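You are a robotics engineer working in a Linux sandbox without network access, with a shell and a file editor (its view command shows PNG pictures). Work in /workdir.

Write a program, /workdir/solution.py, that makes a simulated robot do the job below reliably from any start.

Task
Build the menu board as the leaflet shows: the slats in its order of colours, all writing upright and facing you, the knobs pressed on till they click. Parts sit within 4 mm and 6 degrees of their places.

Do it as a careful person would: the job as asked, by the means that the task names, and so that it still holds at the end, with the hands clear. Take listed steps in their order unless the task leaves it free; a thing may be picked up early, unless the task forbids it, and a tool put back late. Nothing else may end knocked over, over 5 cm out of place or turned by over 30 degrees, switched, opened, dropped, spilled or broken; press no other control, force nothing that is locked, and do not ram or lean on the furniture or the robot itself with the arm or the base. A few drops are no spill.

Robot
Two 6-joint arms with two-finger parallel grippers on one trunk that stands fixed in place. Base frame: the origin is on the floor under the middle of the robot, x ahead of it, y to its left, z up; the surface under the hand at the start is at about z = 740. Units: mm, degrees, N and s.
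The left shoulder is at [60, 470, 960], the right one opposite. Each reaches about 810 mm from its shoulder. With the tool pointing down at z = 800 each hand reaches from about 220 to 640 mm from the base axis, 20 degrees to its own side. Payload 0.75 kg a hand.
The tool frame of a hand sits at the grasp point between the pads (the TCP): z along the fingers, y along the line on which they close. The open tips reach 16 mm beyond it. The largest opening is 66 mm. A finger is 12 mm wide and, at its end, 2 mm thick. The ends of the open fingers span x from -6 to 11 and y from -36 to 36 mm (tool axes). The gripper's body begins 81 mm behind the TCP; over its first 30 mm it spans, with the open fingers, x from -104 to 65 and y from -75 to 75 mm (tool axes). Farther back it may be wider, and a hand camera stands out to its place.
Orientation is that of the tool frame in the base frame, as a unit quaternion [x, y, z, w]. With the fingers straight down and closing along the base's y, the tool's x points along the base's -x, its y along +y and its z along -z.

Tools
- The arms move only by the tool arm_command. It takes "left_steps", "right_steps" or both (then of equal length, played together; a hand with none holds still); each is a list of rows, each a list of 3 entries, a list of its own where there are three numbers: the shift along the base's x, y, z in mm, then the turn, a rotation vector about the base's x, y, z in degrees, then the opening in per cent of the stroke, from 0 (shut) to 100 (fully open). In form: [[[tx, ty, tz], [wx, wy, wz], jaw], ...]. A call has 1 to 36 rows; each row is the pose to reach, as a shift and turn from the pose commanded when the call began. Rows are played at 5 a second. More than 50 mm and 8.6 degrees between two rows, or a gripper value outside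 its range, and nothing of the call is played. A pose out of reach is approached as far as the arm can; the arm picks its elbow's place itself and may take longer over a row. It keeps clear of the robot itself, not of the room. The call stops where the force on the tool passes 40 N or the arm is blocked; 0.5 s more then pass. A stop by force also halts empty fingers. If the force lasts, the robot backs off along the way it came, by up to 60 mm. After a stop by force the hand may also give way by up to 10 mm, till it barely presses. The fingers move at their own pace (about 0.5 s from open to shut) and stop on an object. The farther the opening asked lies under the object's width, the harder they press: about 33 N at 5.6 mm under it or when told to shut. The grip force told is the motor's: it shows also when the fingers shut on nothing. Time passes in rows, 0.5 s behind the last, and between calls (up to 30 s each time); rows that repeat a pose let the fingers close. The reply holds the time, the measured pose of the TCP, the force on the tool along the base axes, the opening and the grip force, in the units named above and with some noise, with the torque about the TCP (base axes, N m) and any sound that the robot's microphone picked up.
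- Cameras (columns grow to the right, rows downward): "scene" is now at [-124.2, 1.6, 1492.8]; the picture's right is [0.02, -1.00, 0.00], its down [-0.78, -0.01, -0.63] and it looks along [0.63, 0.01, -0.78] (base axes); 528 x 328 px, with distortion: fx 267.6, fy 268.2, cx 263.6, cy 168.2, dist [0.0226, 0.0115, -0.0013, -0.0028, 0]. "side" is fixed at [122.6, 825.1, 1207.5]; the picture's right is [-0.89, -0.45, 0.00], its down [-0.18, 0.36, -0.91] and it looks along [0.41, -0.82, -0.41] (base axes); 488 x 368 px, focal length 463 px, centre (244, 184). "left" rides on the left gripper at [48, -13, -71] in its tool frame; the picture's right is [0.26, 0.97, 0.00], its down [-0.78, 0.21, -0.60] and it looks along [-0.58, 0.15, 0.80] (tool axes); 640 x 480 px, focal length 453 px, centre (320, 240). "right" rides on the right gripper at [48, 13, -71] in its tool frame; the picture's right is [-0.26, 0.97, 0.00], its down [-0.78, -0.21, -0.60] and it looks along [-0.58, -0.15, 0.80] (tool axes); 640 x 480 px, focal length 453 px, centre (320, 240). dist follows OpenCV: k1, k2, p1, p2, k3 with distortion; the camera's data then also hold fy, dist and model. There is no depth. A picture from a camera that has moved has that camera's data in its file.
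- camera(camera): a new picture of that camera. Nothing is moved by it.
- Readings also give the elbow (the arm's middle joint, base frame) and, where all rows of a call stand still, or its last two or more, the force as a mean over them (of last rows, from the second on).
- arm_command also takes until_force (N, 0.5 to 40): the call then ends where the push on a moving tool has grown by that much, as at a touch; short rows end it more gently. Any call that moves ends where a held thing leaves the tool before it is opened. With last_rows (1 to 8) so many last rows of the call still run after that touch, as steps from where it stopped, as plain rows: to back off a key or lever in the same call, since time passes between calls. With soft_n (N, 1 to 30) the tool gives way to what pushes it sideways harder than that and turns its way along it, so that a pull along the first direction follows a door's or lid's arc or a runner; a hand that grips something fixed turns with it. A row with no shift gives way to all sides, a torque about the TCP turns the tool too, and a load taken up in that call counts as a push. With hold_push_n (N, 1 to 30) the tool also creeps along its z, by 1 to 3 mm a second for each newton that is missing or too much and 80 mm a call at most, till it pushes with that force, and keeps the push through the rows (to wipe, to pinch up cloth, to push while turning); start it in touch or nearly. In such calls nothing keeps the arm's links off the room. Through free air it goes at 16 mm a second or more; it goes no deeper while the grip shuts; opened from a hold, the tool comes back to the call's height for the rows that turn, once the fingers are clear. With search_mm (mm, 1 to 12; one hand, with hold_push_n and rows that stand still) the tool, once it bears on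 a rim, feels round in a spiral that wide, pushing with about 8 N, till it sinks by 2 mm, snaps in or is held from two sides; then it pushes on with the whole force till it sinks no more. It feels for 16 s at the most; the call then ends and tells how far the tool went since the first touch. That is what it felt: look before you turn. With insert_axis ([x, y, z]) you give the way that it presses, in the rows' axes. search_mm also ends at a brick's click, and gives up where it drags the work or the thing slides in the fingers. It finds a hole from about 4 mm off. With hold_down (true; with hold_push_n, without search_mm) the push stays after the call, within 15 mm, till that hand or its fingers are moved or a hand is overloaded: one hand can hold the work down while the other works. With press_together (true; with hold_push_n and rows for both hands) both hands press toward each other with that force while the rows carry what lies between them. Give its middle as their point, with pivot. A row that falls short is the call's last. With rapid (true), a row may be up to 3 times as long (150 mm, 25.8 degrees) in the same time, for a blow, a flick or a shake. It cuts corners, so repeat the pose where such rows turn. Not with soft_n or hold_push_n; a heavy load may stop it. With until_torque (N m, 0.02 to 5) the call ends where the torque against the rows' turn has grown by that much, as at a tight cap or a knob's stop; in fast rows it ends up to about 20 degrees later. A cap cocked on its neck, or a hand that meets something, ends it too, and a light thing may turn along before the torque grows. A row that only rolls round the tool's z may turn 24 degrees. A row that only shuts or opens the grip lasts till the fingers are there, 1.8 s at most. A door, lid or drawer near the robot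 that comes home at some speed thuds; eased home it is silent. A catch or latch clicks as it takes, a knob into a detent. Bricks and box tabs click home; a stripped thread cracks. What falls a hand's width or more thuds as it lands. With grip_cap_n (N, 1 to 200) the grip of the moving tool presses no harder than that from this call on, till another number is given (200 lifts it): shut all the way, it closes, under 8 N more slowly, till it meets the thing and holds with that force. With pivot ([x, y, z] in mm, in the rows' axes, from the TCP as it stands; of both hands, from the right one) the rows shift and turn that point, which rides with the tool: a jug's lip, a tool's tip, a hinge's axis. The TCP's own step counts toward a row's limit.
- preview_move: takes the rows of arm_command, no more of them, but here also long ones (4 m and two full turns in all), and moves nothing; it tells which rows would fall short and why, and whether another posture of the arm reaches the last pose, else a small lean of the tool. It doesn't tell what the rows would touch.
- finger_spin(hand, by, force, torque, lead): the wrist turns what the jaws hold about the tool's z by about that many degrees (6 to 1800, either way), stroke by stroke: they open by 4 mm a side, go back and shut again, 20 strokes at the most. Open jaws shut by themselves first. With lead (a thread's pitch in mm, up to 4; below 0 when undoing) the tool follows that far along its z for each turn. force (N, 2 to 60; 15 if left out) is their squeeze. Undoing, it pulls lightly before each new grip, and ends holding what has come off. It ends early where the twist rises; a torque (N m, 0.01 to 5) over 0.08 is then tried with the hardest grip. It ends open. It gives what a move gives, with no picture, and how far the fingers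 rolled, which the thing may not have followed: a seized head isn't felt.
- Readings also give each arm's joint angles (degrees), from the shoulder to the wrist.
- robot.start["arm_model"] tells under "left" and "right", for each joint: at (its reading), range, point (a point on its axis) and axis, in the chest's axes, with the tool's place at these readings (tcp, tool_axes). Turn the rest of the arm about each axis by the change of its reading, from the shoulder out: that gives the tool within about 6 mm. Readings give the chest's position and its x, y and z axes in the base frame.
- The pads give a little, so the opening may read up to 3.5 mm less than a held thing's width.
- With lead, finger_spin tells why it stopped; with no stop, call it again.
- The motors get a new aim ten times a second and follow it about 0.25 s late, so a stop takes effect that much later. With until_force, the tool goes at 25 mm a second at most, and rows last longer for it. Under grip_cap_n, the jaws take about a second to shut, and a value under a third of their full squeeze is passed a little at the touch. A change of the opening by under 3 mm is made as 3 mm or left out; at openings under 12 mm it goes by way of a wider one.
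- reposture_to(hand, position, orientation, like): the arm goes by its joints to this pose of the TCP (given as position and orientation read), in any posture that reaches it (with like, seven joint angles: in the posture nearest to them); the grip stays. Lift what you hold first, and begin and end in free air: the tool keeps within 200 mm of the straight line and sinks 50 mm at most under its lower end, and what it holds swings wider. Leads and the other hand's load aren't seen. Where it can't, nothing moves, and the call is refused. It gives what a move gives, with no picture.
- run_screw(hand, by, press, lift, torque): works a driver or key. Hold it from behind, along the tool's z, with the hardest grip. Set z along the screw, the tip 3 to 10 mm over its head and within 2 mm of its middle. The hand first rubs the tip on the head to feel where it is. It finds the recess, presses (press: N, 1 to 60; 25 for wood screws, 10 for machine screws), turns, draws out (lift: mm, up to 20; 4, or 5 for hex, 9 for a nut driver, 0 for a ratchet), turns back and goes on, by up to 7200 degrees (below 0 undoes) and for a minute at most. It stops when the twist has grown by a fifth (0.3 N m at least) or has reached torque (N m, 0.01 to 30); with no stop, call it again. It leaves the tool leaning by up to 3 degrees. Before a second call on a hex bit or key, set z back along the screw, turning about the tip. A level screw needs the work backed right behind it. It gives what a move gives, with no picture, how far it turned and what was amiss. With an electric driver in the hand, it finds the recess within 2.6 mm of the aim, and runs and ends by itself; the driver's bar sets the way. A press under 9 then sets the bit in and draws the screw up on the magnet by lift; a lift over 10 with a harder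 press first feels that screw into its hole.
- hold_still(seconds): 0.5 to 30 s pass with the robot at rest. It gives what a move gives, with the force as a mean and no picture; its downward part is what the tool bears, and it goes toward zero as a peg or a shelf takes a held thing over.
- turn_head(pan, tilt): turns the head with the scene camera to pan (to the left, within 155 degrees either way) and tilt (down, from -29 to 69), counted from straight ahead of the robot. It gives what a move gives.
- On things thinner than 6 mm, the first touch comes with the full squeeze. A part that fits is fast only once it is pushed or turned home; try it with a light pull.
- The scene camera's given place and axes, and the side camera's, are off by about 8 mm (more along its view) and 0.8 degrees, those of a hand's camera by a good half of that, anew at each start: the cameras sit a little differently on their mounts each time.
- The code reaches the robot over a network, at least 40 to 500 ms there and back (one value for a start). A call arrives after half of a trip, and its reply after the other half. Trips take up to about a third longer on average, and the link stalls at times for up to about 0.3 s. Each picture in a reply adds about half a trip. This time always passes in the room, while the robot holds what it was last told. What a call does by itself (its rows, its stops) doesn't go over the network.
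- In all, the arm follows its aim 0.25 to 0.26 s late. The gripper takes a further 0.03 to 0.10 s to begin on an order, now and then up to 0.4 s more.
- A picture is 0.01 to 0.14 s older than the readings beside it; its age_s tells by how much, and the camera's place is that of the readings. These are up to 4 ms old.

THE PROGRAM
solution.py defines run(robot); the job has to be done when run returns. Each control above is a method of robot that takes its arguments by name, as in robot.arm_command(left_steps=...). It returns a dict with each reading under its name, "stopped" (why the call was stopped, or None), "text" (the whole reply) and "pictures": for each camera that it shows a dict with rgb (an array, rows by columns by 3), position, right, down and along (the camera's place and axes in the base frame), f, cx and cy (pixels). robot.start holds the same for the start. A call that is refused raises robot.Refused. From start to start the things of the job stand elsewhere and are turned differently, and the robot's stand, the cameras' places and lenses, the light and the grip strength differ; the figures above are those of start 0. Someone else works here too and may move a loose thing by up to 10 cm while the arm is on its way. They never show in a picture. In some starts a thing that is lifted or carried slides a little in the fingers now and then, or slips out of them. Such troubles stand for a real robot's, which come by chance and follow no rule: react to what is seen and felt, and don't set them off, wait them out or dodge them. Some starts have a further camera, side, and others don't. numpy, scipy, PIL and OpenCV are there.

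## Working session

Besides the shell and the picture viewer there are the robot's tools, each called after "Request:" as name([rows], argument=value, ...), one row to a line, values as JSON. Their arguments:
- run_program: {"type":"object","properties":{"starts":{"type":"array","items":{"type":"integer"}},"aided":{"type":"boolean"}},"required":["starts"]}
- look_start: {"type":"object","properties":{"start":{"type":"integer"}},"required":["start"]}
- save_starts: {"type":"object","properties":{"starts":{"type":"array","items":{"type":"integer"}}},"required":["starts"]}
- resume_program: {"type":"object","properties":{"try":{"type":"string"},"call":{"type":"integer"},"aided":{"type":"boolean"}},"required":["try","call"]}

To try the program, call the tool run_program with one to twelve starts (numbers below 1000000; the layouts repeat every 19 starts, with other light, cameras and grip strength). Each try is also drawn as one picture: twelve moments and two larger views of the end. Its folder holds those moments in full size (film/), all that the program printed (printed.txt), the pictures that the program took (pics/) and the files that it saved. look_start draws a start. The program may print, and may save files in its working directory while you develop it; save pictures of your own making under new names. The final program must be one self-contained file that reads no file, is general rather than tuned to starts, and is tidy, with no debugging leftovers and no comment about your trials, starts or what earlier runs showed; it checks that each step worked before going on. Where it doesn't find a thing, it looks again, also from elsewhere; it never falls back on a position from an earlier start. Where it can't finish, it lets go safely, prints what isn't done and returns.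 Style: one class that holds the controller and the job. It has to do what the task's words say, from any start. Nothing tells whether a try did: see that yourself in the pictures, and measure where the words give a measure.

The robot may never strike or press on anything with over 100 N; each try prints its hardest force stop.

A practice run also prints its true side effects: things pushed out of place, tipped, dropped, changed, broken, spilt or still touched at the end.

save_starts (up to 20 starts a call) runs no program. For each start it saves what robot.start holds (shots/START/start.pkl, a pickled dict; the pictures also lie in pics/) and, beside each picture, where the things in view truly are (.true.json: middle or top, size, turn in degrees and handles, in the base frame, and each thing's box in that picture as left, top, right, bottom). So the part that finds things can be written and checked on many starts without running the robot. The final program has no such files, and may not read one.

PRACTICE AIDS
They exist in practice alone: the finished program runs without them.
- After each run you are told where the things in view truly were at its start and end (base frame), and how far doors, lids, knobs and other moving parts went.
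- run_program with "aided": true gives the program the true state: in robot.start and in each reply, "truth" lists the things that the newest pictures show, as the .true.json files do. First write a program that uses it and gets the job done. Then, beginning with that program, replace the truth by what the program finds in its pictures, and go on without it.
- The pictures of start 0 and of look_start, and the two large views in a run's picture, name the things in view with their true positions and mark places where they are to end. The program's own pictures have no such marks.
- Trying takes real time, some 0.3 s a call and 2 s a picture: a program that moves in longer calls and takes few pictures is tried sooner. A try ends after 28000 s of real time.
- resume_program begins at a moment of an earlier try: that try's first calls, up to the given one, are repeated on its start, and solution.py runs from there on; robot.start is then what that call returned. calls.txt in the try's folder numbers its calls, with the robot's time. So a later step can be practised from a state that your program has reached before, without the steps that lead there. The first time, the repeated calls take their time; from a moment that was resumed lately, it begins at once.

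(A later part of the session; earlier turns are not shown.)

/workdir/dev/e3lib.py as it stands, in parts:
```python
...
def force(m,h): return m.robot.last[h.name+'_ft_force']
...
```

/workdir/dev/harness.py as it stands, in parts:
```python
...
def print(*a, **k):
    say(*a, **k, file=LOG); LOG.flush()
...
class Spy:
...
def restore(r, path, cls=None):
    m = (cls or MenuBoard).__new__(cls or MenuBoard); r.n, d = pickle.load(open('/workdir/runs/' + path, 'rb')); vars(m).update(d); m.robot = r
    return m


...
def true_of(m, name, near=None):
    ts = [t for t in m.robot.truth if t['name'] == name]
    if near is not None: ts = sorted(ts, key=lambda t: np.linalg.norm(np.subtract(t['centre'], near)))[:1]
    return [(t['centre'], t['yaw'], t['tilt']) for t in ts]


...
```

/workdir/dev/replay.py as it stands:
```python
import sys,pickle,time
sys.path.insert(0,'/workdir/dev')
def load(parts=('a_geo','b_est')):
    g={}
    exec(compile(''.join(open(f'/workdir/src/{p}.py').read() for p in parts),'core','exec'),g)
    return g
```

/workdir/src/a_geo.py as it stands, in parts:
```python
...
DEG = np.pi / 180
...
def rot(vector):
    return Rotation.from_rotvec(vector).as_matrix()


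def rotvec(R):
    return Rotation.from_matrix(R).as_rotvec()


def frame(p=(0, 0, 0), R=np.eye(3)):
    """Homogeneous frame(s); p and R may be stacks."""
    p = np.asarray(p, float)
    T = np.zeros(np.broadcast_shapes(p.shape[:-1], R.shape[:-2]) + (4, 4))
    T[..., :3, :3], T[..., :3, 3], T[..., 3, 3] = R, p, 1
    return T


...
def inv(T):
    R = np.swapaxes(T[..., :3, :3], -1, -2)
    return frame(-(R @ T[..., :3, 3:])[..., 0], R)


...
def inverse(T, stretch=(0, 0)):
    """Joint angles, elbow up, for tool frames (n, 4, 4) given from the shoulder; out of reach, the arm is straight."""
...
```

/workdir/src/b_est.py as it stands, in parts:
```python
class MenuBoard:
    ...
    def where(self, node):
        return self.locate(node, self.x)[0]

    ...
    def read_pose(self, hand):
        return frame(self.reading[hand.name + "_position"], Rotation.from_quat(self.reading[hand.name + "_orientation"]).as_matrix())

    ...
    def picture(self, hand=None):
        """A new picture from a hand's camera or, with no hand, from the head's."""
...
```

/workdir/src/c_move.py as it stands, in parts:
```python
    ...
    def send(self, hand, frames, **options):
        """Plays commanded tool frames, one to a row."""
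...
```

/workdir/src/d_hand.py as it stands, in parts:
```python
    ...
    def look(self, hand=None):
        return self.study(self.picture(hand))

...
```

```bash
cd /workdir && cat src/c_move.py src/d_hand.py
```

```text
    # ------------------------------------------------------------ planning

    def other(self, hand):
        return self.left if hand is self.right else self.right

    def joints(self, hand, T):
        """The joint readings at which the tool truly is at the frames T."""
        error, wander = self.x[hand.arm.slot], self.x[hand.tool.slot]
        q = inverse(inv(self.where(hand.base)) @ T @ inv(frame(wander[:3], rot(wander[3:]))), error[12:])
        true = q - error[:6] - error[6:12] * weight_levers(q)
        true[q[:, 2] < CROOK + 0.05, 2] = 0
        return true

    def arm_balls(self, hand, q, gap=None):
        """Balls round the gripper, the forearm and the upper arm, for joint readings (n, 6)."""
        error, base = self.x[hand.arm.slot], self.where(hand.base)
        tool, points, _ = forward(q + error[:6] + error[6:12] * weight_levers(q + error[:6]), error[12:])
        shoulder, elbow, wrist = np.moveaxis(apply(base, points[:, 1:4]), 1, 0)
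        links = np.concatenate([np.linspace(shoulder, elbow, 6, axis=1), np.linspace(elbow, wrist, 9, axis=1)], 1)
        gripper = carried(base @ tool, gripper_balls(hand.gap if gap is None else gap, hand.side))
        return np.concatenate([gripper, np.pad(links, ((0, 0), (0, 0), (0, 1)), constant_values=42)], 1)

    def clearance(self, hand, q, gap=None, ignore=(), laden=True, alone=False):
        """The room in mm (at most 60) that is left round the arm and its load, for joint readings (n, 6)."""
        balls = self.arm_balls(hand, q, gap)
        own = np.linalg.norm(balls[:, :-15, None, :3] - balls[:, None, -9:-2, :3], axis=-1) - balls[:, :-15, None, 3]
        room = np.where(own.min((1, 2)) < 32, -1.0, 60.0)
        if hand.load and laden:
            error = self.x[hand.arm.slot]
            tool = self.where(hand.base) @ forward(q + error[:6] + error[6:12] * weight_levers(q + error[:6]), error[12:])[0]
            balls = np.concatenate([carried(tool @ inv(self.where(hand.tool)) @ self.where(hand.load), thing_balls(hand.load.solids)), balls], 1)
        centres, radii = balls[:, :-15, :3], balls[0, :-15, 3]
        stand = np.maximum(centres[..., 0] - self.STAND[0], centres[..., 2] - self.STAND[1])
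        room = np.minimum(room, (np.minimum(stand, np.minimum(centres[..., 2] - TABLE, centres[..., 1] - self.WALL)) - radii).min(1))
        centres, radii = balls[..., :3].reshape(-1, 3), balls[..., 3].ravel()
        gaps = np.full(len(radii), 60.0)
        for thing in self.things:
            if thing is not hand.load and not any(thing is other for other in ignore):
                T = self.where(thing)
                local = (centres - T[:3, 3]) @ T[:3, :3]
                corners = np.vstack([body.points for body in thing.solids])
                near = np.flatnonzero((np.maximum(corners.min(0) - local, local - corners.max(0)).max(1) - radii < gaps))
                for body in thing.solids if len(near) else ():
                    outside = np.abs(local[near] - body.middle) - body.half
                    distance = np.linalg.norm(np.maximum(outside, 0), axis=1) + np.minimum(outside.max(1), 0)
                    gaps[near] = np.minimum(gaps[near], distance - radii[near])
        if not alone:
            theirs = self.arm_balls(self.other(hand), self.other(hand).q[None])[0]
            theirs, big = theirs[theirs[:, 3] > 7], radii > 7
            gaps[big] = np.minimum(gaps[big], (cdist(centres[big], theirs[:, :3]) - theirs[:, 3]).min(1) - radii[big] - 35)
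        return np.minimum(room, gaps.reshape(len(q), -1).min(1))

    STAND, WALL = (175.0, 840.0), -635.0

    def route(self, hand, goal, margin):
        """Joint readings on a free way to `goal`. Near its ends the way may be as narrow as they are."""
        ends = np.array([hand.q, goal])
        narrow = self.clearance(hand, ends) - 2

        def free(q):
            away = cdist(q * SWEEP, ends * SWEEP)
            return (self.clearance(hand, q) >= np.minimum((narrow + 0.12 * away).min(1), margin)) & ((slack(q) > 0) | (away.min(1) < 60))

        def line(a, b):
            return np.linspace(a, b, int(np.linalg.norm((b - a) * SWEEP) / 16) + 2)

        if free(line(*ends)).all():
            return line(*ends)[1:]
        tools = hand.shoulder @ forward(ends)[0]
        for count in (60, 250):
            raised = [inverse(inv(hand.shoulder) @ frame(height * Z) @ tools) for height in (25, 50, 90, 150, 220)]
            scattered = ends[0] + self.random.uniform(-0.1, 1.1, (count, 1)) * (ends[1] - ends[0]) + self.random.normal(
                (0, -0.25, 0, 0, 0, 0), np.array([0.2, 0.25, 0.3, 0.25, 0.3, 0.3]) * (count / 60) ** 0.4, (count, 6))
            nodes = np.vstack(raised + [scattered])
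            nodes = np.vstack([ends, nodes[free(nodes)]])
            cost, checked = cdist(nodes * SWEEP, nodes * SWEEP) ** 1.05 + 15, {}
            while len(checked) < 2 * count:
                distance, before = dijkstra(cost, indices=0, return_predecessors=True)
                if np.isinf(distance[1]):
                    break
                way = [1]
                while way[0]:
                    way.insert(0, before[way[0]])
                for a, b in zip(way, way[1:]):
                    if (a, b) not in checked:
                        checked[a, b] = free(line(nodes[a], nodes[b])).all()
                    if not checked[a, b]:
                        cost[a, b] = cost[b, a] = 0
                        break
                else:
                    return np.vstack([line(nodes[a], nodes[b])[1:] for a, b in zip(way, way[1:])])
        raise Failed(f"the {hand.name} arm finds no free way")

    def viewpoints(self, hand, points, distance, margin, unlike=(), low=25, across=0 * Z):
        """Joint readings from which the hand's camera sees the points well, best first, apart from the `unlike` ones."""
        n = 5000
        bearing, rise = self.random.uniform(-np.pi, np.pi, n), np.arcsin(self.random.uniform(np.sin(low * DEG), 1, n))
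        R = rot(np.outer(bearing, Z)) @ rot(np.outer(np.pi / 2 + rise, Y)) @ rot(np.outer(self.random.uniform(-np.pi, np.pi, n), Z))
        far = distance * self.random.uniform(0.9, 1.4, n)
        cameras = frame(points.mean(0) - far[:, None] * (R @ (0, -0.2, 0.98)), R)
        mount = inv(self.where(hand.tool)) @ self.where(hand.camera)
        q = self.joints(hand, cameras @ inv(mount))
        q, cameras, far = (value[slack(q) > 4 * DEG] for value in (q, cameras, far))
        local = apply(inv(cameras), points)
        fingers = carried(inv(mount), gripper_balls(hand.gap, hand.side))
        shown = (np.abs(local[..., :2]) < local[..., 2:] * (0.64, 0.47)).all(-1) & ~behind_balls(0 * Z, local, fingers[fingers[:, 2] > 25] + (0, 0, 0, 1))
        cost = 0.5 * far / distance + np.linalg.norm((q - hand.q) * SWEEP, axis=1) / 4000
        cost += 2 * (cameras[:, :3, 2] @ across) ** 2
        for earlier in unlike:
            cost += np.exp(-np.linalg.norm(q - earlier, axis=1) ** 2 / (45 * DEG) ** 2)
        best = np.argsort(cost - 2 * shown.mean(1))[:150]
        best = best[self.clearance(hand, q[best]) > margin][:50] if len(best) else best
        placed = [(body, self.where(thing)) for thing in self.things for body in thing.solids]
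        theirs = self.arm_balls(self.other(hand), self.other(hand).q[None])[0]
        for k in best:
            eye = cameras[k, :3, 3]
            shown[k] &= (cast(eye, points - eye, placed)[0] > 1 - 25 / far[k]) & ~behind_balls(eye, points, theirs, 100)
        return q[sorted((k for k in best if shown[k].any()), key=lambda k: cost[k] - 2 * shown[k].mean())]

    # ------------------------------------------------------------ moving

    def take_reading(self, reply):
        self.reading = reply
        for hand in self.hands:
            self.moved_to(hand, self.read_joints(hand))
            hand.gap = reply[hand.name + "_finger_gap"]

    def send(self, hand, frames, **options):
        """Plays commanded tool frames, one to a row."""
        rows = [hand.command]
        for T in frames:
            distance, angle = apart(rows[-1], T)
            rows += list(between(rows[-1], T, np.linspace(0, 1, int(max(distance / 45, angle / (8 * DEG))) + 2)[1:]))
        for first in range(1, len(rows), 36):
            steps = [[(T - hand.command)[:3, 3].tolist(), (rotvec(T[:3, :3] @ hand.command[:3, :3].T) / DEG).tolist(), hand.jaw] for T in rows[first:first + 36]]
            self.take_reading(self.robot.arm_command(**{hand.name + "_steps": steps}, **options))
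            hand.command = rows[first + len(steps) - 1]
            if self.reading["stopped"]:
                hand.command = self.read_pose(hand)
                raise Failed(f"the {hand.name} arm was stopped: {self.reading['stopped']}")

    def drag_terms(self, q, way):
        """Each joint trails its command by an offset, by friction against its way, and by its sag."""
        return np.stack([np.ones(6), way, weight_levers(q[None])[0]], 1)

    def follow(self, hand, path, learn=True):
        """Moves through the joint readings `path`, commanding each joint ahead by what it trails."""
        commands, last, driven = [], hand.q, np.zeros(6, bool)
        for q in path:
            moving = np.abs(q - last) > 0.07 * DEG
            hand.way, last, driven = np.where(moving, np.sign(q - last), hand.way), np.where(moving, q, last), driven | moving
            commands.append(last + (self.drag_terms(q, hand.way) * hand.drag).sum(1))
        self.send(hand, hand.shoulder @ forward(np.array(commands + commands[-1:]))[0])
        for j, terms in enumerate(self.drag_terms(hand.q, hand.way) if learn else ()):
            doubt = hand.drag_doubt[j]
            doubt += np.diag(np.square([0.05, 0.02, 0.02]))
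            gain = doubt @ terms / (terms @ doubt @ terms + (0.15 if driven[j] else 0.4) ** 2)
            hand.drag[j] += gain * np.clip(last[j] - hand.q[j], -2 * DEG, 2 * DEG)
            doubt -= np.outer(gain, terms @ doubt)

    def inch(self, hand, point, shift, yaw=0.0):
        """Shifts a point that rides on the tool a little, by the elbow and the wrist alone, which move the finest."""
        _, points, axes = (value[0] for value in forward(hand.q[None] + self.x[hand.arm.slot][:6]))
        motion = np.c_[np.cross(axes, point - apply(self.where(hand.base), points)), axes[:, 2]]
        change = np.r_[0, 0, np.linalg.solve(motion[2:].T, np.r_[shift, yaw])]
        way = np.where(np.abs(change) > 0.04 * DEG, np.sign(change), hand.way) * (0, 0, 1, 1, 1, 1)
        q = inverse(inv(hand.shoulder) @ hand.command[None]) + change + (way - hand.way) * hand.drag[:, 1] * (1, 1, 0.7, 0.7, 0.7, 0.7)
        hand.way = way
        self.send(hand, hand.shoulder @ forward(q)[0])

    def travel(self, hand, goal, margin=22):
        path = self.route(hand, goal, margin)
        self.follow(hand, path[(len(path) - 1) % 3::3])

    def glide(self, hand, T, step=12, **options):
        """Moves the tool straight to where it truly is at T."""
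        now = self.where(hand.tool)
        distance, angle = apart(now, T)
        path = self.joints(hand, between(now, T, np.linspace(0, 1, int(max(distance, 200 * angle) / step) + 2)[1:]))
        if slack(path).min() < -3 * DEG:
            raise Failed(f"the {hand.name} arm can't reach")
        self.follow(hand, path, **options)

    def set_gap(self, hand, gap, **options):
        hand.jaw = float(np.clip(gap / 0.66, 0, 100))
        self.send(hand, [hand.command] * 4, **options)


    # ------------------------------------------------------------ handling

    def look(self, hand=None):
        return self.study(self.picture(hand))

    def park(self, hand):
        if np.abs(hand.q - PARKED).max() > 6 * DEG:
            self.travel(hand, PARKED)

    def ways_to_fit(self, thing, start, goals):
        """Plans that take the thing from the frame `start` into one of its seats `goals`, best first."""
        pads, width = holds(thing.kind)
        grips, slat = pads @ frame(np.negative(PADS)), thing.paint is not None
        entry = RIM[thing.kind] + TABLE + 15 - BOTTOM[thing.kind] - goals[0][2, 3]
        heights = np.linspace(entry + (55 if slat else 30), 0, 24 if slat else 4)
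        needed = heights > entry - 32 if slat else heights >= 0
        options = []
        for hand, (k, goal) in itertools.product(self.hands, enumerate(goals)):
            over = self.joints(hand, (frame(np.outer(heights[needed][[0, -1]], Z))[:, None] @ goal @ grips).reshape(-1, 4, 4)).reshape(2, -1, 6)
            for skew in (0, -4, 4, -8, 8) if thing.kind != "post" else (0,):
                takes = start @ pads @ turn(X, skew * DEG) @ frame(np.negative(PADS))
                q = np.concatenate([[self.joints(hand, frame(lift * Z) @ takes) for lift in (0, 45)], over])
                cost = strain(q).mean(0) + 3 * abs(skew) + 25 * (2 + takes[:, 2, 2] + (goal @ grips)[:, 2, 2]) + 0.2 * np.abs(pads[:, 0, 3])
                options += [(cost[i], hand, k, i, takes[i], q[:2, i]) for i in np.flatnonzero(slack(q).min(0) > 2 * DEG)]
        plans, columns = [], {}
        for cost, hand, k, i, take, q in sorted(options, key=lambda option: option[0])[:300]:
            if plans and cost > min(plan.cost for plan in plans):
                break
            if (hand.name, k, i) not in columns:
                column = self.joints(hand, frame(np.outer(heights, Z)) @ goals[k] @ grips[i])
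                room = self.clearance(hand, column, width + 9, [thing], laden=False, alone=True)
                columns[hand.name, k, i] = np.minimum.accumulate(np.where(slack(column) > 0, room, 0))
            room = columns[hand.name, k, i]
            if room[needed][-1] > 3:
                room_at_start = self.clearance(hand, q, width + 18, laden=False, alone=True).min()
                if room_at_start > 2.5:
                    low = heights[room > 3][-1]
                    plans.append(Record(cost=cost + 0.5 * low + 1.5 * max(7 - room_at_start, 0), hand=hand, goal=k, grip=grips[i],
                                        take=inv(start) @ take, width=width, entry=entry, top=heights[0], low=low))
        return sorted(plans, key=lambda plan: plan.cost)

    def take(self, thing, plan):
        """Closes the hand on the thing and lifts it."""
        hand = plan.hand
        self.park(self.other(hand))
        self.set_gap(hand, plan.width + 18)
        hover = 65 if thing.kind == "post" else 35
        self.travel(hand, self.joints(hand, (frame((hover + 20) * Z) @ self.where(thing) @ plan.take)[None])[0], 15)
        self.loosen(thing, spread((1.5, 1.5, 0), (0, 0, 0.7)))
        if not self.saw(self.look(hand), thing):
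            raise Failed(f"the {thing.kind} isn't where it was")
        for height in (hover - 5, 10, 0):
            self.glide(hand, frame(height * Z) @ self.where(thing) @ plan.take)
        self.set_gap(hand, 0)
        if not -3.5 < hand.gap - plan.width < 2:
            raise Failed(f"the fingers missed the {thing.kind}")
        tool = self.where(hand.tool)
        self.attach(thing, hand.tool, self.squared(inv(tool) @ self.where(thing), plan.grip), spread(0.2, 0.2))
        self.loosen(thing, spread((1, 0.2, 1), (0.2, 1, 0.3)), tool @ frame(PADS))
        hand.load = thing
        self.glide(hand, frame(45 * Z) @ tool, learn=False)
        self.check_load(hand)

    @staticmethod
    def squared(pose, grip):
        """The pose in the hand that a thing at `pose` takes once the flat pads have centred it."""
        error = frame(np.negative(PADS)) @ pose @ grip @ frame(PADS)
        return frame(PADS) @ frame(error[:3, 3] * (1, 0, 1), rot(rotvec(error[:3, :3]) * Y)) @ frame(np.negative(PADS)) @ inv(grip)

    def check_load(self, hand):
        """Looks how the thing sits in the fingers now."""
        view = self.picture(hand)
        for slide, pivot in ((0.4, 0.7), (3, 4), (7, 10)):
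            self.loosen(hand.load, spread((slide, 0.05, slide), (0.05, pivot, 0.05)), self.where(hand.tool) @ frame(PADS))
            if self.saw(self.study(view), hand.load):
                return
        raise Failed(f"the {hand.load.kind} isn't seen in the hand")

    def carry_to(self, hand, T):
        """The tool's frame that brings its load to T."""
        return T @ inv(self.where(hand.load)) @ self.where(hand.tool)

    def feel_way(self, hand, goal, entry, aside):
        """Sinks the load in small steps, kept over its seat; tells whether it went past the rim."""
        thing, bottom = hand.load, frame(BOTTOM[hand.load.kind] * Z)
        rim = (goal @ bottom)[:3, 3] + (*aside, entry)
        ordered = (self.where(thing) @ bottom)[2, 3] - rim[2]
        for _ in range(16):
            T = self.where(thing) @ bottom
            error = T[:3, 3] - rim
            if error[2] < -3.5 or (ordered < -6 and error[2] < -2.2):
                return True
            if ordered < -7:
                break
            step = 0.6 if 1 < error[2] < 4.5 and np.hypot(*error[:2]) > 0.7 else 2.2
            yaw = 0.0 if thing.kind == "knob" else wrap(heading(goal) - heading(T))
            self.inch(hand, T[:3, 3], (*(-0.65 * error[:2]), -step), 0.6 * yaw)
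            ordered = min(ordered, max(error[2], 0) + 2) - step if error[2] > 1.5 else ordered - step
        return False

    def seat(self, plan, place):
        """Brings the load over its place on the foot and lowers it in, trying a little aside where it meets the rim."""
        hand, thing = plan.hand, plan.hand.load

        def over(height):
            return self.carry_to(hand, frame(height * Z) @ self.where(self.foot) @ place)
        self.travel(hand, self.joints(hand, over(plan.top)[None])[0], 15)
        self.check_load(hand)
        for attempt in range(14):
            if thing.paint is not None and attempt == 0:
                self.glide(hand, over(plan.entry + 43))
            self.glide(hand, over(plan.entry + 16))
            self.check_load(hand)
            self.glide(hand, over(plan.entry + 8))
            aside = self.where(self.foot)[:2, :2] @ (0.6 * np.sqrt(attempt) * np.array([1.3 * np.cos(2.6 * attempt), 0.8 * np.sin(2.6 * attempt)]))
            went_in = self.feel_way(hand, self.where(self.foot) @ place, plan.entry, aside)
            if went_in:
                self.check_load(hand)
                T = inv(self.where(self.foot) @ place) @ self.where(thing)
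                if T[2, 2] > np.cos(2.5 * DEG) and T[2, 3] < plan.entry - 1.5:
                    break
            self.glide(hand, frame(22 * Z) @ self.where(hand.tool), learn=False)
            self.check_load(hand)
        else:
            raise Failed(f"the {thing.kind} doesn't go in")
        return over

    def let_go(self, plan, parent, pose, sigma):
        hand = plan.hand
        self.set_gap(hand, plan.width + 9)
        self.attach(hand.load, parent, pose, sigma)
        hand.load = None
        self.glide(hand, frame(plan.clear * Z) @ self.where(hand.tool), learn=False)
```

```bash
cd /workdir && cat dev/harness.py dev/e7.py dev/build.py
```

```text
# ================================================================= development harness
import json, pickle, time, sys, os
LOG = open('log.txt', 'w') if __name__ != 'offline' else sys.stdout
say = print
def print(*a, **k):
    say(*a, **k, file=LOG); LOG.flush()
np.set_printoptions(precision=2, suppress=True, linewidth=200)


class Spy:
    def __init__(self, robot):
        self._r = robot; self.start = robot.start; self.Refused = robot.Refused; self.n = 0; self.truth = {}; self.last = robot.start

    def __getattr__(self, name):
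        f = getattr(self._r, name)
        def call(**k):
            self.n += 1
            r = f(**k)
            if name != 'camera': self.last = r
            if r.get('truth') is not None and name == 'camera': self.truth = r['truth']
            extra = [l for l in r['text'].split('\n') if not l.startswith(('t:', 'left_', 'right_', 'chest', 'head pan', 'truth')) and l.strip() and 'allow a turn' not in l and 'every row is' not in l]
            if extra and name != 'camera': print('   [%d %s]' % (self.n, name), ' | '.join(extra)[:400])
            return r
        return call


def overlay(m, view, name):
    im = cv2.resize(np.uint8(view.rgb[:, :, ::-1]), None, fx=1 if view.hand else 2, fy=1 if view.hand else 2, interpolation=cv2.INTER_CUBIC)
    k = 1 if view.hand else 2
    things = m.things + [view.hand.tool] * bool(view.hand)
    e = m.expected_edges(view, things, m.x)
    if len(e.owner):
        px = project(view, e.points)[0]; off = edge_offsets(view, e, px, np.full(len(px), 3.))
        for p, o in zip(px, off):
            q = ((p + .5) * k - .5) * 16
            cv2.circle(im, (int(q[0]), int(q[1])), 18, (0, 0, 255) if np.isnan(o) else (0, 255, 0) if abs(o) < 1.2 else (255, 0, 255), -1, cv2.LINE_AA, 4)
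    cv2.imwrite(name + '.jpg', im)


def from_truth(m, things):
    by = {}
    for t in things: by.setdefault(t['name'], []).append(t)
    T = lambda t: frame(t['centre'], rot(t['yaw'] * DEG * Z))
    flat = spread((3, 3, 0.1), (0.05, 0.05, 1.5))
    m.foot = m.add('foot', None, T(by['menu board foot'][0]), flat); m.rail = m.add('rail', None, T(by['top rail'][0]), flat)
    m.knobs = [m.add('knob', None, T(t), flat) for t in by['post knob']]
    m.posts = [m.add('post', None, T(t), flat) for t in by['grooved post']]
    m.slats = {(n, c): m.add(n, None, T(t), spread((3, 3, 0.2), (0.7, 0.1, 1.5)), c) for n in ('dish', 'price') for t, c in zip(by[n + ' slat'], (YELLOW, BLUE, RED, GREEN))}
    for n, k in (('dish rack', 'dish slat'), ('price rack', 'price slat'), ('post rack', 'grooved post')):
        c = np.mean([t['centre'] for t in by[k]], 0); c[2] = 740
        m.add(n, None, frame(c, rot(by[k][0]['yaw'] * DEG * Z)), flat)


def show(T):
    return '%s yaw %.1f tilt %.1f' % (T[:3, 3].round(1), heading(T) / DEG, np.arccos(np.clip(T[2, 2], -1, 1)) / DEG)



def checkpoint(m, name):
    d = {k: v for k, v in vars(m).items() if k != 'robot'}
    d['reading'] = {k: v for k, v in d['reading'].items() if k != 'pictures'}
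    pickle.dump((m.robot.n, d), open('ck_%s.pkl' % name, 'wb')); print('CHECKPOINT', name, 'call', m.robot.n)


def restore(r, path, cls=None):
    m = (cls or MenuBoard).__new__(cls or MenuBoard); r.n, d = pickle.load(open('/workdir/runs/' + path, 'rb')); vars(m).update(d); m.robot = r
    return m


def corners(m, t):
    p = np.vstack([b.points for b in t.solids]); return apply(m.where(t), np.array(list(itertools.product(*zip(p.min(0), p.max(0))))))


def look(m, h, tag=''):
    v = m.picture(h); m.study(v); overlay(m, v, 'v%03d%s' % (m.robot.n, tag))
    print('  look', m.robot.n, h.name if h else 'scene', tag, [(t.kind, int(v.matched[id(t)][0]), int(v.matched[id(t)][1])) for t in m.things if v.matched.get(id(t), (0, 0))[1] > 9 and (not m.saw(v, t) or t.parent)])
    return v


def true_of(m, name, near=None):
    ts = [t for t in m.robot.truth if t['name'] == name]
    if near is not None: ts = sorted(ts, key=lambda t: np.linalg.norm(np.subtract(t['centre'], near)))[:1]
    return [(t['centre'], t['yaw'], t['tilt']) for t in ts]


def calibrate(m, n=6):
    for h in m.hands:
        T = frame(m.read_pose(h)[:3, 3] + 20 * Z, m.read_pose(h)[:3, :3])
        m.take_reading(m.robot.reposture_to(hand=h.name, position=T[:3, 3].tolist(), orientation=Rotation.from_matrix(T[:3, :3]).as_quat().tolist())); h.command = T
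        v = m.picture(h); m.match(v, [h.tool])
    for h in m.hands: m.travel(h, PARKED, 40)
    for h in m.hands:
        seen = []
        near = [t for t in m.things if t.kind in (('dish rack', 'foot', 'rail') if h is m.left else ('price rack', 'post rack', 'foot'))]
        for i in range(n):
            Q = m.viewpoints(h, corners(m, near[i % 3]), 330 if i < 3 else 250, 50 if i < 3 else 30, seen, 45)
            m.travel(h, Q[0], 45 if i < 3 else 25); seen.append(Q[0])
            v = m.picture(h)
            if i < 2: m.match(v, [h.tool])
            m.study(v)
        m.travel(h, PARKED)
exec(open('/workdir/dev/e3lib.py').read())
NAMES={'post':'grooved post','dish':'dish slat','price':'price slat','rail':'top rail','knob':'post knob'}
_look=MenuBoard.study
def study(m,v):
    _look(m,v)
    if not hasattr(v,'done'): v.done=1;overlay(m,v,'v%03d'%m.robot.n)
    return v
MenuBoard.study=study
_feel=MenuBoard.feel_way
def feel(m,h,goal,entry,aside):
    n=m.robot.n;ok=_feel(m,h,goal,entry,aside);b=frame(BOTTOM[h.load.kind]*Z)
    print('  feel',m.robot.n,ok,'steps',m.robot.n-n,aside,(inv(goal@b)@m.where(h.load)@b)[:3,3]-(0,0,entry),m.x[h.load.slot][3:]/DEG,force(m,h));return ok
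MenuBoard.feel_way=feel
def fit(m,t,places):
    t0=time.process_time();P=m.ways_to_fit(t,m.where(t),[m.where(m.foot)@p for p in places]);p=P[0];L=places[p.goal];h=p.hand
    print(t.kind,m.robot.n,h.name,'cost %.0f low %.0f'%(p.cost,p.low),show(p.grip),'%.1fs'%(time.process_time()-t0))
    m.take(t,p);over=m.seat(p,L)
    m.glide(h,over(p.low if p.low else -3),step=5,learn=False);print('  down',(inv(m.where(m.foot)@L)@m.where(t))[:3,3],force(m,h))
    if t.kind=='knob': checkpoint(m,'knob');return
    p.clear=max(p.top-p.low,80 if t.kind=='post' else 45);m.let_go(p,m.foot,L,spread(.3,.15));v=m.look(h);m.picture()
    print('  after',v.matched.get(id(t)),show(m.where(t)),true_of(m,NAMES[t.kind],m.where(t)[:3,3]),true_of(m,'menu board foot'))
def run(robot):
    r=Spy(robot);m=restore(r,'007_start14/ck_cal.pkl')
    for t,x in zip(m.posts,HOLES): fit(m,t,[frame((x,0,88))@turn(Z,a) for a in(0,np.pi)])
    checkpoint(m,'posts')
    for level,c in enumerate((YELLOW,BLUE,RED,GREEN)):
        for k,x in(('dish',-39.5),('price',84.5)): fit(m,m.slats[k,c],[frame((x,0,31+32*level))])
        checkpoint(m,'level%d'%level)
    fit(m,m.rail,[frame((0,0,157))]);checkpoint(m,'rail')
    fit(m,m.knobs[0],[frame((124,0,183))@turn(Z,a*DEG) for a in range(0,360,45)])
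import sys,glob
parts=sorted(glob.glob('/workdir/src/[a-y]_*.py'))
s=''.join(open(p).read() for p in parts)
if len(sys.argv)>1: s+=open('/workdir/dev/harness.py').read()+open(sys.argv[1]).read()
else: s+=open('/workdir/src/z_run.py').read()
compile(s,'solution.py','exec')
open('/workdir/solution.py','w').write(s)
print(len(s.split('\n')),'lines')
```

```bash
cd /workdir && cat dev/e3lib.py dev/e2.py dev/t15.py dev/t13.py; tail -30 runs/019_start14/log.txt; ls runs/019_start14 | head -30; cat shots/14/pics/*scene*.true.json | head -c 3000
```

```text
DOWN=rot(np.pi*Y)
def grip_at(point,yaw,lean,pad=(3,0,10)):
    return frame(point,rot(yaw*DEG*Z)@rot(lean*DEG*Y)@DOWN)@frame(-np.array(pad))
def err(m,h,G,part=None):
    W=m.where(part or h.tool);return (W-G)[:3,3],rotvec(W[:3,:3]@G[:3,:3].T)/DEG
def force(m,h): return m.robot.last[h.name+'_ft_force']
GR={'post':(32,44,(0,180)),'dish':(5,24,(0,180)),'price':(5,24,(0,180)),'rail':(2,48,(0,180)),'knob':(3,42,range(0,360,20))}
def choose(m,t,goals,lift,high,ignore=()):
    z,gap,yaws=GR[t.kind];best=[]
    for h in m.hands:
        for yaw in yaws:
            for lean in range(-50,51,10):
                G=grip_at((0,0,z),yaw,lean)
                for k,goal in enumerate(goals):
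                    T=np.array([A@G for A in(m.where(t),frame(lift*Z)@m.where(t),goal,frame(high*Z)@goal)]);q=m.joints(h,T)
                    if slack(q).min()>4*DEG: best.append((abs(lean)*.6-min(q[:,2].min(),1)*30+np.abs(q[:,5]).max(),h.name,yaw,lean,k,q))
    best.sort(key=lambda b:b[0]);out=[]
    for c,hn,yaw,lean,k,q in best[:60]:
        cl=m.clearance(getattr(m,hn),q,gap,[t,*ignore],alone=True).min()
        if cl>1.5: out.append((round(c-min(cl,10),1),hn,yaw,lean,k,round(cl,1)))
    print('choose',t.kind,len(best),sorted(out)[:3]);_,hn,yaw,lean,k,_=min(out)
    return getattr(m,hn),grip_at((0,0,z),yaw,lean),k
def pick(m,h,t,G,hover,lift):
    o=m.other(h)
    if np.abs(o.q-PARKED).max()>.1: m.travel(o,PARKED)
    m.set_gap(h,GR[t.kind][1])
    m.travel(h,m.joints(h,(frame((hover+25)*Z)@m.where(t)@G)[None])[0],15);m.glide(h,frame(hover*Z)@m.where(t)@G);look(m,h,'hover')
    for dz in(hover/2,6,0):
        T=frame(dz*Z)@m.where(t)@G;m.glide(h,T);print(dz,err(m,h,T))
    m.set_gap(h,0);print('gap',h.gap,m.robot.last[h.name+'_grasp_force'],err(m,h,T))
    m.attach(t,h.tool,inv(m.where(h.tool))@m.where(t),spread(1,1.5));h.load=t
    m.glide(h,frame(lift*Z)@T,learn=False);print('lifted',err(m,h,frame(lift*Z)@T),force(m,h))
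    look(m,h,'lifted');print(m.x[t.slot]/spread(1,1),m.doubt(t,h.tool))
def tool_for(m,h,local,dz): return frame(dz*Z)@m.where(m.foot)@local@inv(m.where(h.load))@m.where(h.tool)
def put(m,h,t,local,entry,lows,name,tip=0):
    m.travel(h,m.joints(h,tool_for(m,h,local,entry+35)[None])[0],15);m.glide(h,tool_for(m,h,local,entry+18));look(m,h,'over');print(m.x[t.slot]/spread(1,1),m.doubt(t,m.foot))
    for dz in(entry+9,entry+3,*lows):
        T=tool_for(m,h,local,dz);m.glide(h,T,learn=dz>entry);e=(m.where(t)@frame(tip*Z)-m.where(m.foot)@local@frame((tip+dz)*Z))[:3,3];print(dz,'tip',e,err(m,h,T)[1],force(m,h))
        if dz==entry+3:
            look(m,h,'entry');print('   est',show(m.where(t)),'true',true_of(m,name,m.where(t)[:3,3]),'foot',show(m.where(m.foot)),true_of(m,'menu board foot'))
def release(m,h,t,local,name,up=70):
    look(m,h,'in');m.set_gap(h,GR[t.kind][1]);h.load=None;m.attach(t,m.foot,local,spread(.5,.4))
    m.glide(h,frame(up*Z)@m.where(h.tool),learn=False);look(m,h,'after');m.picture();print('   est',show(m.where(t)),'true',true_of(m,name,m.where(t)[:3,3]),'foot',true_of(m,'menu board foot'))
def do_post(m,t,x):
    L=[frame((x,0,88))@turn(Z,a) for a in(0,np.pi)];h,G,k=choose(m,t,[m.where(m.foot)@l for l in L],45,55)
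    pick(m,h,t,G,70,45);put(m,h,t,L[k],20,(14,6,0,-4),'grooved post',-93);release(m,h,t,L[k],'grooved post',90)
def do_slat(m,t,level):
    x=-39.5 if t.kind=='dish' else 84.5;L=frame((x,0,31+32*level));entry=160-L[2,3];low=max(0,(100 if t.kind=='dish' else 125)-L[2,3])
    h,G,k=choose(m,t,[frame(low*Z)@m.where(m.foot)@L],40,entry-low+70)
    pick(m,h,t,G,40,45);put(m,h,t,L,entry+37,(entry+20,entry+10,entry+3,entry-8,entry-20,low),t.kind+' slat');release(m,h,t,L,t.kind+' slat',entry-low+50)
def resync(m,h,up=0):
    T=frame(up*Z)@m.read_pose(h)
    m.take_reading(m.robot.reposture_to(hand=h.name,position=T[:3,3].tolist(),orientation=Rotation.from_matrix(T[:3,:3]).as_quat().tolist()));h.command=T
DOWN=rot(np.pi*Y)
def grip_at(point,yaw,lean,pad=(3,0,10)):
    return frame(point,rot(yaw*DEG*Z)@rot(lean*DEG*Y)@DOWN)@frame(-np.array(pad))
def err(m,h,G,part=None):
    W=m.where(part or h.tool);return (W-G)[:3,3],rotvec(W[:3,:3]@G[:3,:3].T)/DEG
def foot_test(m):
    r=m.robot;f=m.foot;F=m.where(f)
    best=[]
    for h in m.hands:
        for end in(-1,1):
            for yaw in(90,-90):
                for lean in(0,-8,8):
                    G=grip_at((end*140.35,0,6.5),yaw,lean,(3.6,0,17.5));q=m.joints(h,(F@G)[None])
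                    if slack(q)[0]>3*DEG: best.append((abs(lean)+abs(q[0,5])/3-q[0,2]*5,h.name,G))
    _,h,G=min(best,key=lambda b:b[0]);h=getattr(m,h);print(h.name,show(F@G))
    m.travel(h,m.joints(h,(frame(50*Z)@F@G)[None])[0]);look(m,h,'hover')
    m.set_gap(h,27)
    for dz in(30,18,13):
        T=frame(dz*Z)@m.where(f)@G;m.glide(h,T);print(dz,err(m,h,T))
    look(m,h,'low')
    for dz in(6,0):
        T=frame(dz*Z)@m.where(f)@G;m.glide(h,T,learn=False);print(dz,err(m,h,T),r.last[h.name+'_ft_force'])
    m.set_gap(h,0);print('gap',h.gap,r.last[h.name+'_grasp_force'],err(m,h,T));look(m,h,'shut')
    checkpoint(m,'pinched')
    m.attach(f,h.tool,inv(m.where(h.tool))@m.where(f),spread(1,1));F=m.where(f);G=inv(F)@m.where(h.tool)
    for d,a in(((-50,0),0),((-100,0),0),((-140,0),0),((-140,0),15),((-140,0),30),((-140,0),45),((-140,0),20),((-140,0),-10),((-140,0),-35)):
        goal=frame((*d,0))@F@turn(Z,a*DEG);T=goal@G
        try: m.glide(h,T,step=8,learn=False)
        except Failed as e: print(e);continue
        m.picture();print(d,a,'want',show(goal),'true',true_of(m,'menu board foot'),'tool err',err(m,h,T),'gap',h.gap,r.last[h.name+'_ft_force'],r.last[h.name+'_wrist_torque'])
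        m.loosen(f,spread((2,8,0.5),(0.5,0.3,4)));look(m,h,'drag');print('     est',show(m.where(f)))
def post_test(m):
    r=m.robot;h=m.right;p=m.posts[1];goal=m.where(m.foot)@frame((124,0,88))
    best=[]
    for yaw in(0,180):
        for lean in range(-50,51,10):
            G=grip_at((0,0,32),yaw,lean)
            for k,sym in enumerate((0,np.pi)):
                T=np.array([frame(dz*Z)@A@G for A in(m.where(p),goal@turn(Z,sym)) for dz in(0,50)]);q=m.joints(h,T)
                if slack(q).min()>4*DEG:
                    c=m.clearance(h,q,44,[p]).min()
                    if c>5: best.append((abs(lean)-min(c,15)-q[:,2].min()*20,yaw,lean,sym))
    print(sorted(best)[:5]);_,yaw,lean,sym=min(best);G=grip_at((0,0,32),yaw,lean)
    m.set_gap(h,44)
    m.travel(h,m.joints(h,(frame(90*Z)@m.where(p)@G)[None])[0],15);look(m,h,'hover')
    for dz in(30,8,0):
        T=frame(dz*Z)@m.where(p)@G;m.glide(h,T);print(dz,err(m,h,T))
    look(m,h,'open');m.set_gap(h,0);print('gap',h.gap,r.last['right_grasp_force'],err(m,h,T))
    m.attach(p,h.tool,inv(m.where(h.tool))@m.where(p),spread(1,1));h.load=p;print('in hand',show(inv(G)),show(p.pose))
    for dz in(10,25,50):
        m.glide(h,frame(dz*Z)@T,learn=False);print(dz,err(m,h,frame(dz*Z)@T),r.last['right_ft_force'])
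    look(m,h,'lifted');print(m.x[p.slot]/spread(1,1),m.doubt(p,h.tool))
    def tool_for(dz): return frame(dz*Z)@m.where(m.foot)@frame((124,0,88))@turn(Z,sym)@inv(m.where(p))@m.where(h.tool)
    m.travel(h,m.joints(h,tool_for(45)[None])[0],15);look(m,h,'over');print(m.x[p.slot]/spread(1,1),m.doubt(p,m.foot))
    seen=[]
    for d in(130,130,200):
        Q=m.viewpoints(m.left,apply(m.where(p),[(0,0,-93),(0,0,-60),(0,0,-118),(20,20,-100),(-20,-20,-100)]),d,20,seen,8);seen.append(Q[0]);m.travel(m.left,Q[0]);look(m,m.left,'viewer');print(m.x[p.slot]/spread(1,1),m.doubt(p,m.foot))
    checkpoint(m,'post_over')
    for dz in(32,26,23,23,18,12,6,0,-4):
        T=tool_for(dz);m.glide(h,T,learn=dz>21);e=(m.where(p)@frame((0,0,-93))-m.where(m.foot)@frame((124,0,-5)))[:3,3];print(dz,'tip',e,err(m,h,T),r.last['right_ft_force'])
        if dz in(23,12,-4): m.picture(m.left)
    look(m,m.left,'in');m.set_gap(h,44);m.glide(h,frame(90*Z)@m.where(h.tool));m.picture(m.left);m.picture();print(true_of(m,'grooved post'),true_of(m,'menu board foot'))
def run(robot):
    r=Spy(robot);m=MenuBoard(r);from_truth(m,robot.start['truth'])
    calibrate(m);checkpoint(m,'cal')
    (foot_test if m.where(m.foot)[0,3]>500 else post_test)(m)
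import pickle,numpy as np,sys,glob,json,cv2
src=''.join(open(p).read() for p in sorted(glob.glob('/workdir/src/[a-y]_*.py')))+open('/workdir/dev/harness.py').read()
__name__='offline';exec(src)
class Fake:
    n=0
    def camera(self,camera):
        d=json.load(open(self.file+'.json'));d['rgb']=cv2.imread(self.file+'.png')[:,:,::-1];return {'pictures':{camera:d}}
def shot(m,h,file):
    m.robot.file=file;d=json.load(open(file+'.json'))
    told=frame(d["position"], Rotation.from_matrix(np.column_stack([d["right"], d["down"], d["along"]])).as_matrix())
    T=told@inv(h.camera.pose);m.reading[h.name+'_position']=T[:3,3];m.reading[h.name+'_orientation']=Rotation.from_matrix(T[:3,:3]).as_quat()
    return m.picture(h)
def residuals(m,v,t):
    e=m.expected_edges(v,[t],m.x);px=project(v,e.points)[0];o=edge_offsets(v,e,px,np.full(len(px),4.))
    key=np.round(np.arctan2(e.normal[:,1],e.normal[:,0])/DEG/30).astype(int)*1000+e.solid
    for k in np.unique(key):
        s=key==k
        if s.sum()>2 and np.isfinite(o[s]).any(): print('  ',t.kind,'solid',e.solid[s][0],'n',s.sum(),'local',e.local[s].mean(0).round(),'depth %.0f'%e.depth[s].mean(),'off med %.2f sd %.2f'%(np.nanmedian(o[s]),np.nanstd(o[s])))
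from replay import *
G=load(('a_geo',));globals().update(G)
from sheet import sheet
ims=[]
for s in range(19):
    d=pickle.load(open(f'../shots/{s}/start.pkl','rb'))['pictures']['scene']
    v=Record(T=frame(d['position'],np.column_stack([d['right'],d['down'],d['along']])),f=np.array([d['f'],d.get('fy',d['f'])]),centre=np.array([d['cx'],d['cy']])-.5,dist=d.get('dist'))
    xs=np.arange(1100,150,-3.5);ys=np.arange(800,-800,-3.5)
    P=np.stack([*np.meshgrid(xs,ys,indexing='ij'),np.full((len(xs),len(ys)),740.)],-1)
    px=project(v,P)[0].astype(np.float32)
    im=cv2.remap(d['rgb'][:,:,::-1],px[...,0],px[...,1],cv2.INTER_CUBIC)
    pt=lambda x,y:(int((800-y)/3.5),int((1100-x)/3.5))
    cv2.rectangle(im,pt(700,500),pt(280,-500),(0,255,0),1);cv2.line(im,pt(1000,-635),pt(200,-635),(0,0,255),1)
    ims.append(im)
sheet(ims,'a.png',4,1)
  down [ 0.17  0.01 38.33] [0.2, 0.6, 1.1]
  after (np.float64(34.0), np.int64(36), np.True_) [435.4 -87.4 818. ] yaw -95.2 tilt 0.1 [([435.0, -87.0, 818.0], -95.0, 0)] [([442.0, -4.0, 755.0], -95.0, 0)]
CHECKPOINT level1 call 227
dish 227 left cost 2 low 0 [-5.5  0.  19.4] yaw -0.0 tilt 165.0 0.0s
  feel 250 True steps 7 [0. 0.] [-0.2   0.01 -6.  ] [-0.13  0.18  0.07] [3.6, -4.7, 1.1]
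  down [1.53 0.33 0.55] [0.4, -0.1, 0.6]
  after (np.float64(61.0), np.int64(67), np.True_) [446.5  35.5 850.1] yaw -95.4 tilt 0.4 [([446.0, 34.0, 849.0], -95.0, 0)] [([442.0, -4.0, 755.0], -95.0, 0)]
price 256 right cost 3 low 5 [ 3.9  0.  20.2] yaw 180.0 tilt 175.0 0.2s
  feel 280 True steps 8 [0. 0.] [ 0.15 -0.07 -6.95] [ 0.08  0.03 -0.  ] [2.0, 1.9, 1.9]
  down [0.29 0.4  5.15] [0.0, 0.4, 1.1]
  after (np.float64(41.0), np.int64(43), np.True_) [434.9 -87.5 850.1] yaw -95.2 tilt 0.2 [([435.0, -88.0, 849.0], -95.0, 0)] [([442.0, -4.0, 755.0], -95.0, 0)]
CHECKPOINT level2 call 286
dish 286 left cost 5 low 0 [-5.5  0.  19.4] yaw -0.0 tilt 165.0 0.0s
  feel 311 True steps 9 [0. 0.] [ 0.66 -0.79 -6.3 ] [-0.03 -0.32  0.12] [3.7, -3.6, 0.4]
  down [ 0.98 -0.04 -0.27] [0.7, -0.4, 1.4]
  after (np.float64(70.0), np.int64(75), np.True_) [446.6  35.5 882.2] yaw -95.2 tilt 0.1 [([446.0, 34.0, 881.0], -95.0, 0)] [([442.0, -4.0, 755.0], -95.0, 0)]
price 317 right cost 0 low 0 [ 3.9  0.  20.2] yaw 180.0 tilt 175.0 0.0s
  feel 339 True steps 6 [0. 0.] [ 0.37 -0.23 -5.96] [0.08 0.02 0.01] [2.7, 1.9, 1.1]
  down [-0.68  1.08 -1.36] [1.6, 0.8, 4.8]
  after (np.float64(51.0), np.int64(55), np.True_) [435.4 -87.6 882. ] yaw -95.3 tilt 0.3 [([435.0, -87.0, 881.0], -95.0, 0)] [([442.0, -4.0, 755.0], -95.0, 0)]
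CHECKPOINT level3 call 345
rail 345 right cost 32 low 0 [ 6.2  0.  10.4] yaw 180.0 tilt 160.0 0.1s
  feel 363 True steps 4 [0. 0.] [ 0.72 -0.03 -7.12] [-0.04 -0.21  1.3 ] [4.2, 4.1, 0.7]
  down [-1.25  2.52  0.63] [3.6, 4.4, 7.9]
  after (np.float64(47.0), np.int64(49), np.True_) [442.7  -4.1 912.3] yaw -95.2 tilt 0.1 [([442.0, -5.0, 912.0], -95.0, 0)] [([442.0, -4.0, 755.0], -95.0, 0)]
CHECKPOINT rail call 369
knob 369 right cost 0 low 0 [-3.  0. 13.] yaw -0.0 tilt 180.0 0.2s
  feel 389 True steps 5 [0. 0.] [ 0.24 -0.06 -3.6 ] [ 0.1  -1.22  0.02] [3.8, 3.8, 0.9]
  down [-1.68  0.41  1.12] [2.2, 1.2, 10.2]
CHECKPOINT knob call 391
calls.txt
ck_knob.pkl
ck_level0.pkl
ck_level1.pkl
ck_level2.pkl
ck_level3.pkl
ck_posts.pkl
ck_rail.pkl
film
film.png
log.txt
pics
printed.txt
solution.py
v036.jpg
v042.jpg
v045.jpg
v047.jpg
v057.jpg
v061.jpg
v065.jpg
v071.jpg
v073.jpg
v075.jpg
v082.jpg
v086.jpg
v090.jpg
v096.jpg
v098.jpg
v100.jpg
{"time_s": 0.0, "things": [{"name": "menu board foot", "centre": [442.0, -4.0, 755.0], "size": [300.0, 90.0, 30.0], "yaw": -95.0, "tilt": 0, "foot_top_z": [740.0, 770.0], "box": [189, 117, 272, 145]}, {"name": "grooved post", "centre": [274.0, -356.0, 839.0], "size": [24.0, 24.0, 186.0], "yaw": -88.0, "tilt": 0, "foot_top_z": [746.0, 932.0], "box": [330, 122, 351, 157]}, {"name": "grooved post", "centre": [354.0, -352.0, 839.0], "size": [24.0, 24.0, 186.0], "yaw": -88.0, "tilt": 0, "foot_top_z": [746.0, 932.0], "box": [322, 103, 341, 139]}, {"name": "grooved post", "centre": [434.0, -349.0, 839.0], "size": [24.0, 24.0, 186.0], "yaw": -88.0, "tilt": 0, "foot_top_z": [746.0, 932.0], "box": [316, 85, 332, 122]}, {"name": "dish slat", "centre": [377.0, 276.0, 761.0], "size": [155.0, 6.0, 32.0], "yaw": -73.0, "tilt": 0, "foot_top_z": [745.0, 777.0], "box":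 [127, 144, 176, 167]}, {"name": "dish slat", "centre": [263.0, 241.0, 761.0], "size": [155.0, 6.0, 32.0], "yaw": -73.0, "tilt": 0, "foot_top_z": [745.0, 777.0], "box": [136, 171, 187, 195]}, {"name": "dish slat", "centre": [435.0, 293.0, 761.0], "size": [155.0, 6.0, 32.0], "yaw": -73.0, "tilt": 0, "foot_top_z": [745.0, 777.0], "box": [124, 132, 171, 153]}, {"name": "dish slat", "centre": [320.0, 258.0, 761.0], "size": [155.0, 6.0, 32.0], "yaw": -73.0, "tilt": 0, "foot_top_z": [745.0, 777.0], "box": [132, 157, 181, 180]}, {"name": "price slat", "centre": [380.0, -242.0, 761.0], "size": [65.0, 6.0, 32.0], "yaw": -82.0, "tilt": 0, "foot_top_z": [745.0, 777.0], "box": [287, 130, 305, 140]}, {"name": "price slat", "centre": [499.0, -226.0, 761.0], "size": [65.0, 6.0, 32.0], "yaw": -82.0, "tilt": 0, "foot_top_z": [745.0, 777.0], "box": [277, 107, 293, 117]}, {"name": "price slat", "centre": [321.0, -250.0, 761.0], "size": [65.0, 6.0, 32.0], "yaw": -82.0, "tilt": 0, "foot_top_z": [745.0, 777.0], "box": [293, 142, 311, 153]}, {"name": "price slat", "centre": [440.0, -234.0, 761.0], "size": [65.0, 6.0, 32.0], "yaw": -82.0, "tilt": 0, "foot_top_z": [745.0, 777.0], "box": [281, 118, 299, 128]}, {"name": "top rail", "centre": [238.0, -58.0, 753.0], "size": [280.0, 28.0, 26.0], "yaw": 80.0, "tilt": 0, "foot_top_z": [740.0, 766.0], "box": [211, 171, 295, 182]}, {"name": "post knob", "centre": [379.0, -456.0, 753.0], "size": [23.0, 23.0, 26.0], "yaw": -68.0, "tilt": 0, "foot_top_z": [740.0, 765.0], "box": [348, 126, 352, 133]}, {"name": "post knob", "centre": [345.0, -103.0, 753.0], "size": [23.0, 23.0, 26.0], "yaw": -130.0, "tilt": 0, "foot_top_z": [740.0, 765.0], "box": [258, 145, 264, 154]}, {"name": "post knob", "centre": [289.0, -486.0, 753.0], "size": [23.0, 23.0, 26.0], "yaw":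 -34.0, "tilt": 0, "foot_top_z": [740.0, 765.0], "box": [361, 144, 370, 152]}]}
```

```bash
cd /workdir && cat > dev/e8.py <<'EOF'
exec(open('/workdir/dev/e3lib.py').read())
def run(robot):
    r=Spy(robot);m=restore(r,'019_start14/ck_knob.pkl');h=m.right;t=h.load
    T0=m.read_pose(h);goal=m.where(m.foot)@frame((124,0,183))
    print('q',h.q/DEG,'cmd-read',(h.command-T0)[:3,3],rotvec(h.command[:3,:3]@T0[:3,:3].T)/DEG)
    for i in range(14):
        e=(m.where(t)-goal)[:3,3];a=rotvec(m.read_pose(h)[:3,:3]@T0[:3,:3].T)
        C=frame(h.command[:3,3]-(.8*e[0],.8*e[1],4),rot(-.6*a)@h.command[:3,:3])
        try: m.send(h,[C]*3)
        except Failed as x: print(x);break
        m.picture();T=m.read_pose(h)
        print(i,'e',(m.where(t)-goal)[:3,3],'a',rotvec(T[:3,:3]@T0[:3,:3].T)/DEG,'cmd-read',(h.command-T)[:3,3],rotvec(h.command[:3,:3]@T[:3,:3].T)/DEG,'dq',(inverse(inv(h.shoulder)@h.command[None])[0]-h.q)/DEG,force(m,h),r.last['right_wrist_torque'],h.gap,true_of(m,'post knob',goal[:3,3]),true_of(m,'menu board foot'))
        if 'click' in r.last['text']: print(r.last['text']);break
    look(m,h)
EOF
python3 dev/build.py dev/e8.py
```

```text
1045 lines
```

Request:
resume_program(try="019_start14", call=391, aided=true)

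```text
start 14: the program ran to its end; ended at 759 s after 24 calls; force stops 1, the hardest at 40 N; side effects: menu knob0 is still touched; menu rail is still touched; picture: runs/020_start14/film.png
truly, at the start (base frame, mm): menu board foot middle [442.0, -4.0, 755.0], turned -95.0 degrees; grooved post middle [274.0, -356.0, 839.0], turned -88.0 degrees; grooved post middle [354.0, -352.0, 839.0], turned -88.0 degrees; grooved post middle [434.0, -349.0, 839.0], turned -88.0 degrees; dish slat middle [377.0, 276.0, 761.0], turned -73.0 degrees; dish slat middle [263.0, 241.0, 761.0], turned -73.0 degrees; dish slat middle [435.0, 293.0, 761.0], turned -73.0 degrees; dish slat middle [320.0, 258.0, 761.0], turned -73.0 degrees; price slat middle [380.0, -242.0, 761.0], turned -82.0 degrees; price slat middle [499.0, -226.0, 761.0], turned -82.0 degrees; price slat middle [321.0, -250.0, 761.0], turned -82.0 degrees; price slat middle [440.0, -234.0, 761.0], turned -82.0 degrees; top rail middle [238.0, -58.0, 753.0], turned 80.0 degrees; post knob middle [379.0, -456.0, 753.0], turned -68.0 degrees; post knob middle [345.0, -103.0, 753.0], turned -130.0 degrees; post knob middle [289.0, -486.0, 753.0], turned -34.0 degrees
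truly, at the end (base frame, mm): menu board foot middle [442.0, -4.0, 755.0], turned -95.0 degrees; grooved post middle [454.0, 120.0, 843.0], turned 86.0 degrees; grooved post middle [438.0, -49.0, 843.0], turned -96.0 degrees; grooved post middle [431.0, -128.0, 843.0], turned -95.0 degrees; dish slat middle [446.0, 35.0, 786.0], turned -95.0 degrees; dish slat middle [446.0, 35.0, 818.0], turned -95.0 degrees; dish slat middle [446.0, 34.0, 849.0], turned -95.0 degrees; dish slat middle [446.0, 34.0, 881.0], turned -95.0 degrees; price slat middle [434.0, -88.0, 786.0], turned -95.0 degrees; price slat middle [435.0, -88.0, 818.0], turned -95.0 degrees; price slat middle [435.0, -88.0, 849.0], turned -95.0 degrees; price slat middle [435.0, -88.0, 881.0], turned -95.0 degrees; top rail middle [443.0, -5.0, 912.0], turned -95.0 degrees; post knob middle [431.0, -128.0, 938.0], turned -94.0 degrees; post knob middle [345.0, -103.0, 753.0], turned -130.0 degrees; post knob middle [289.0, -486.0, 753.0], turned -34.0 degrees
```

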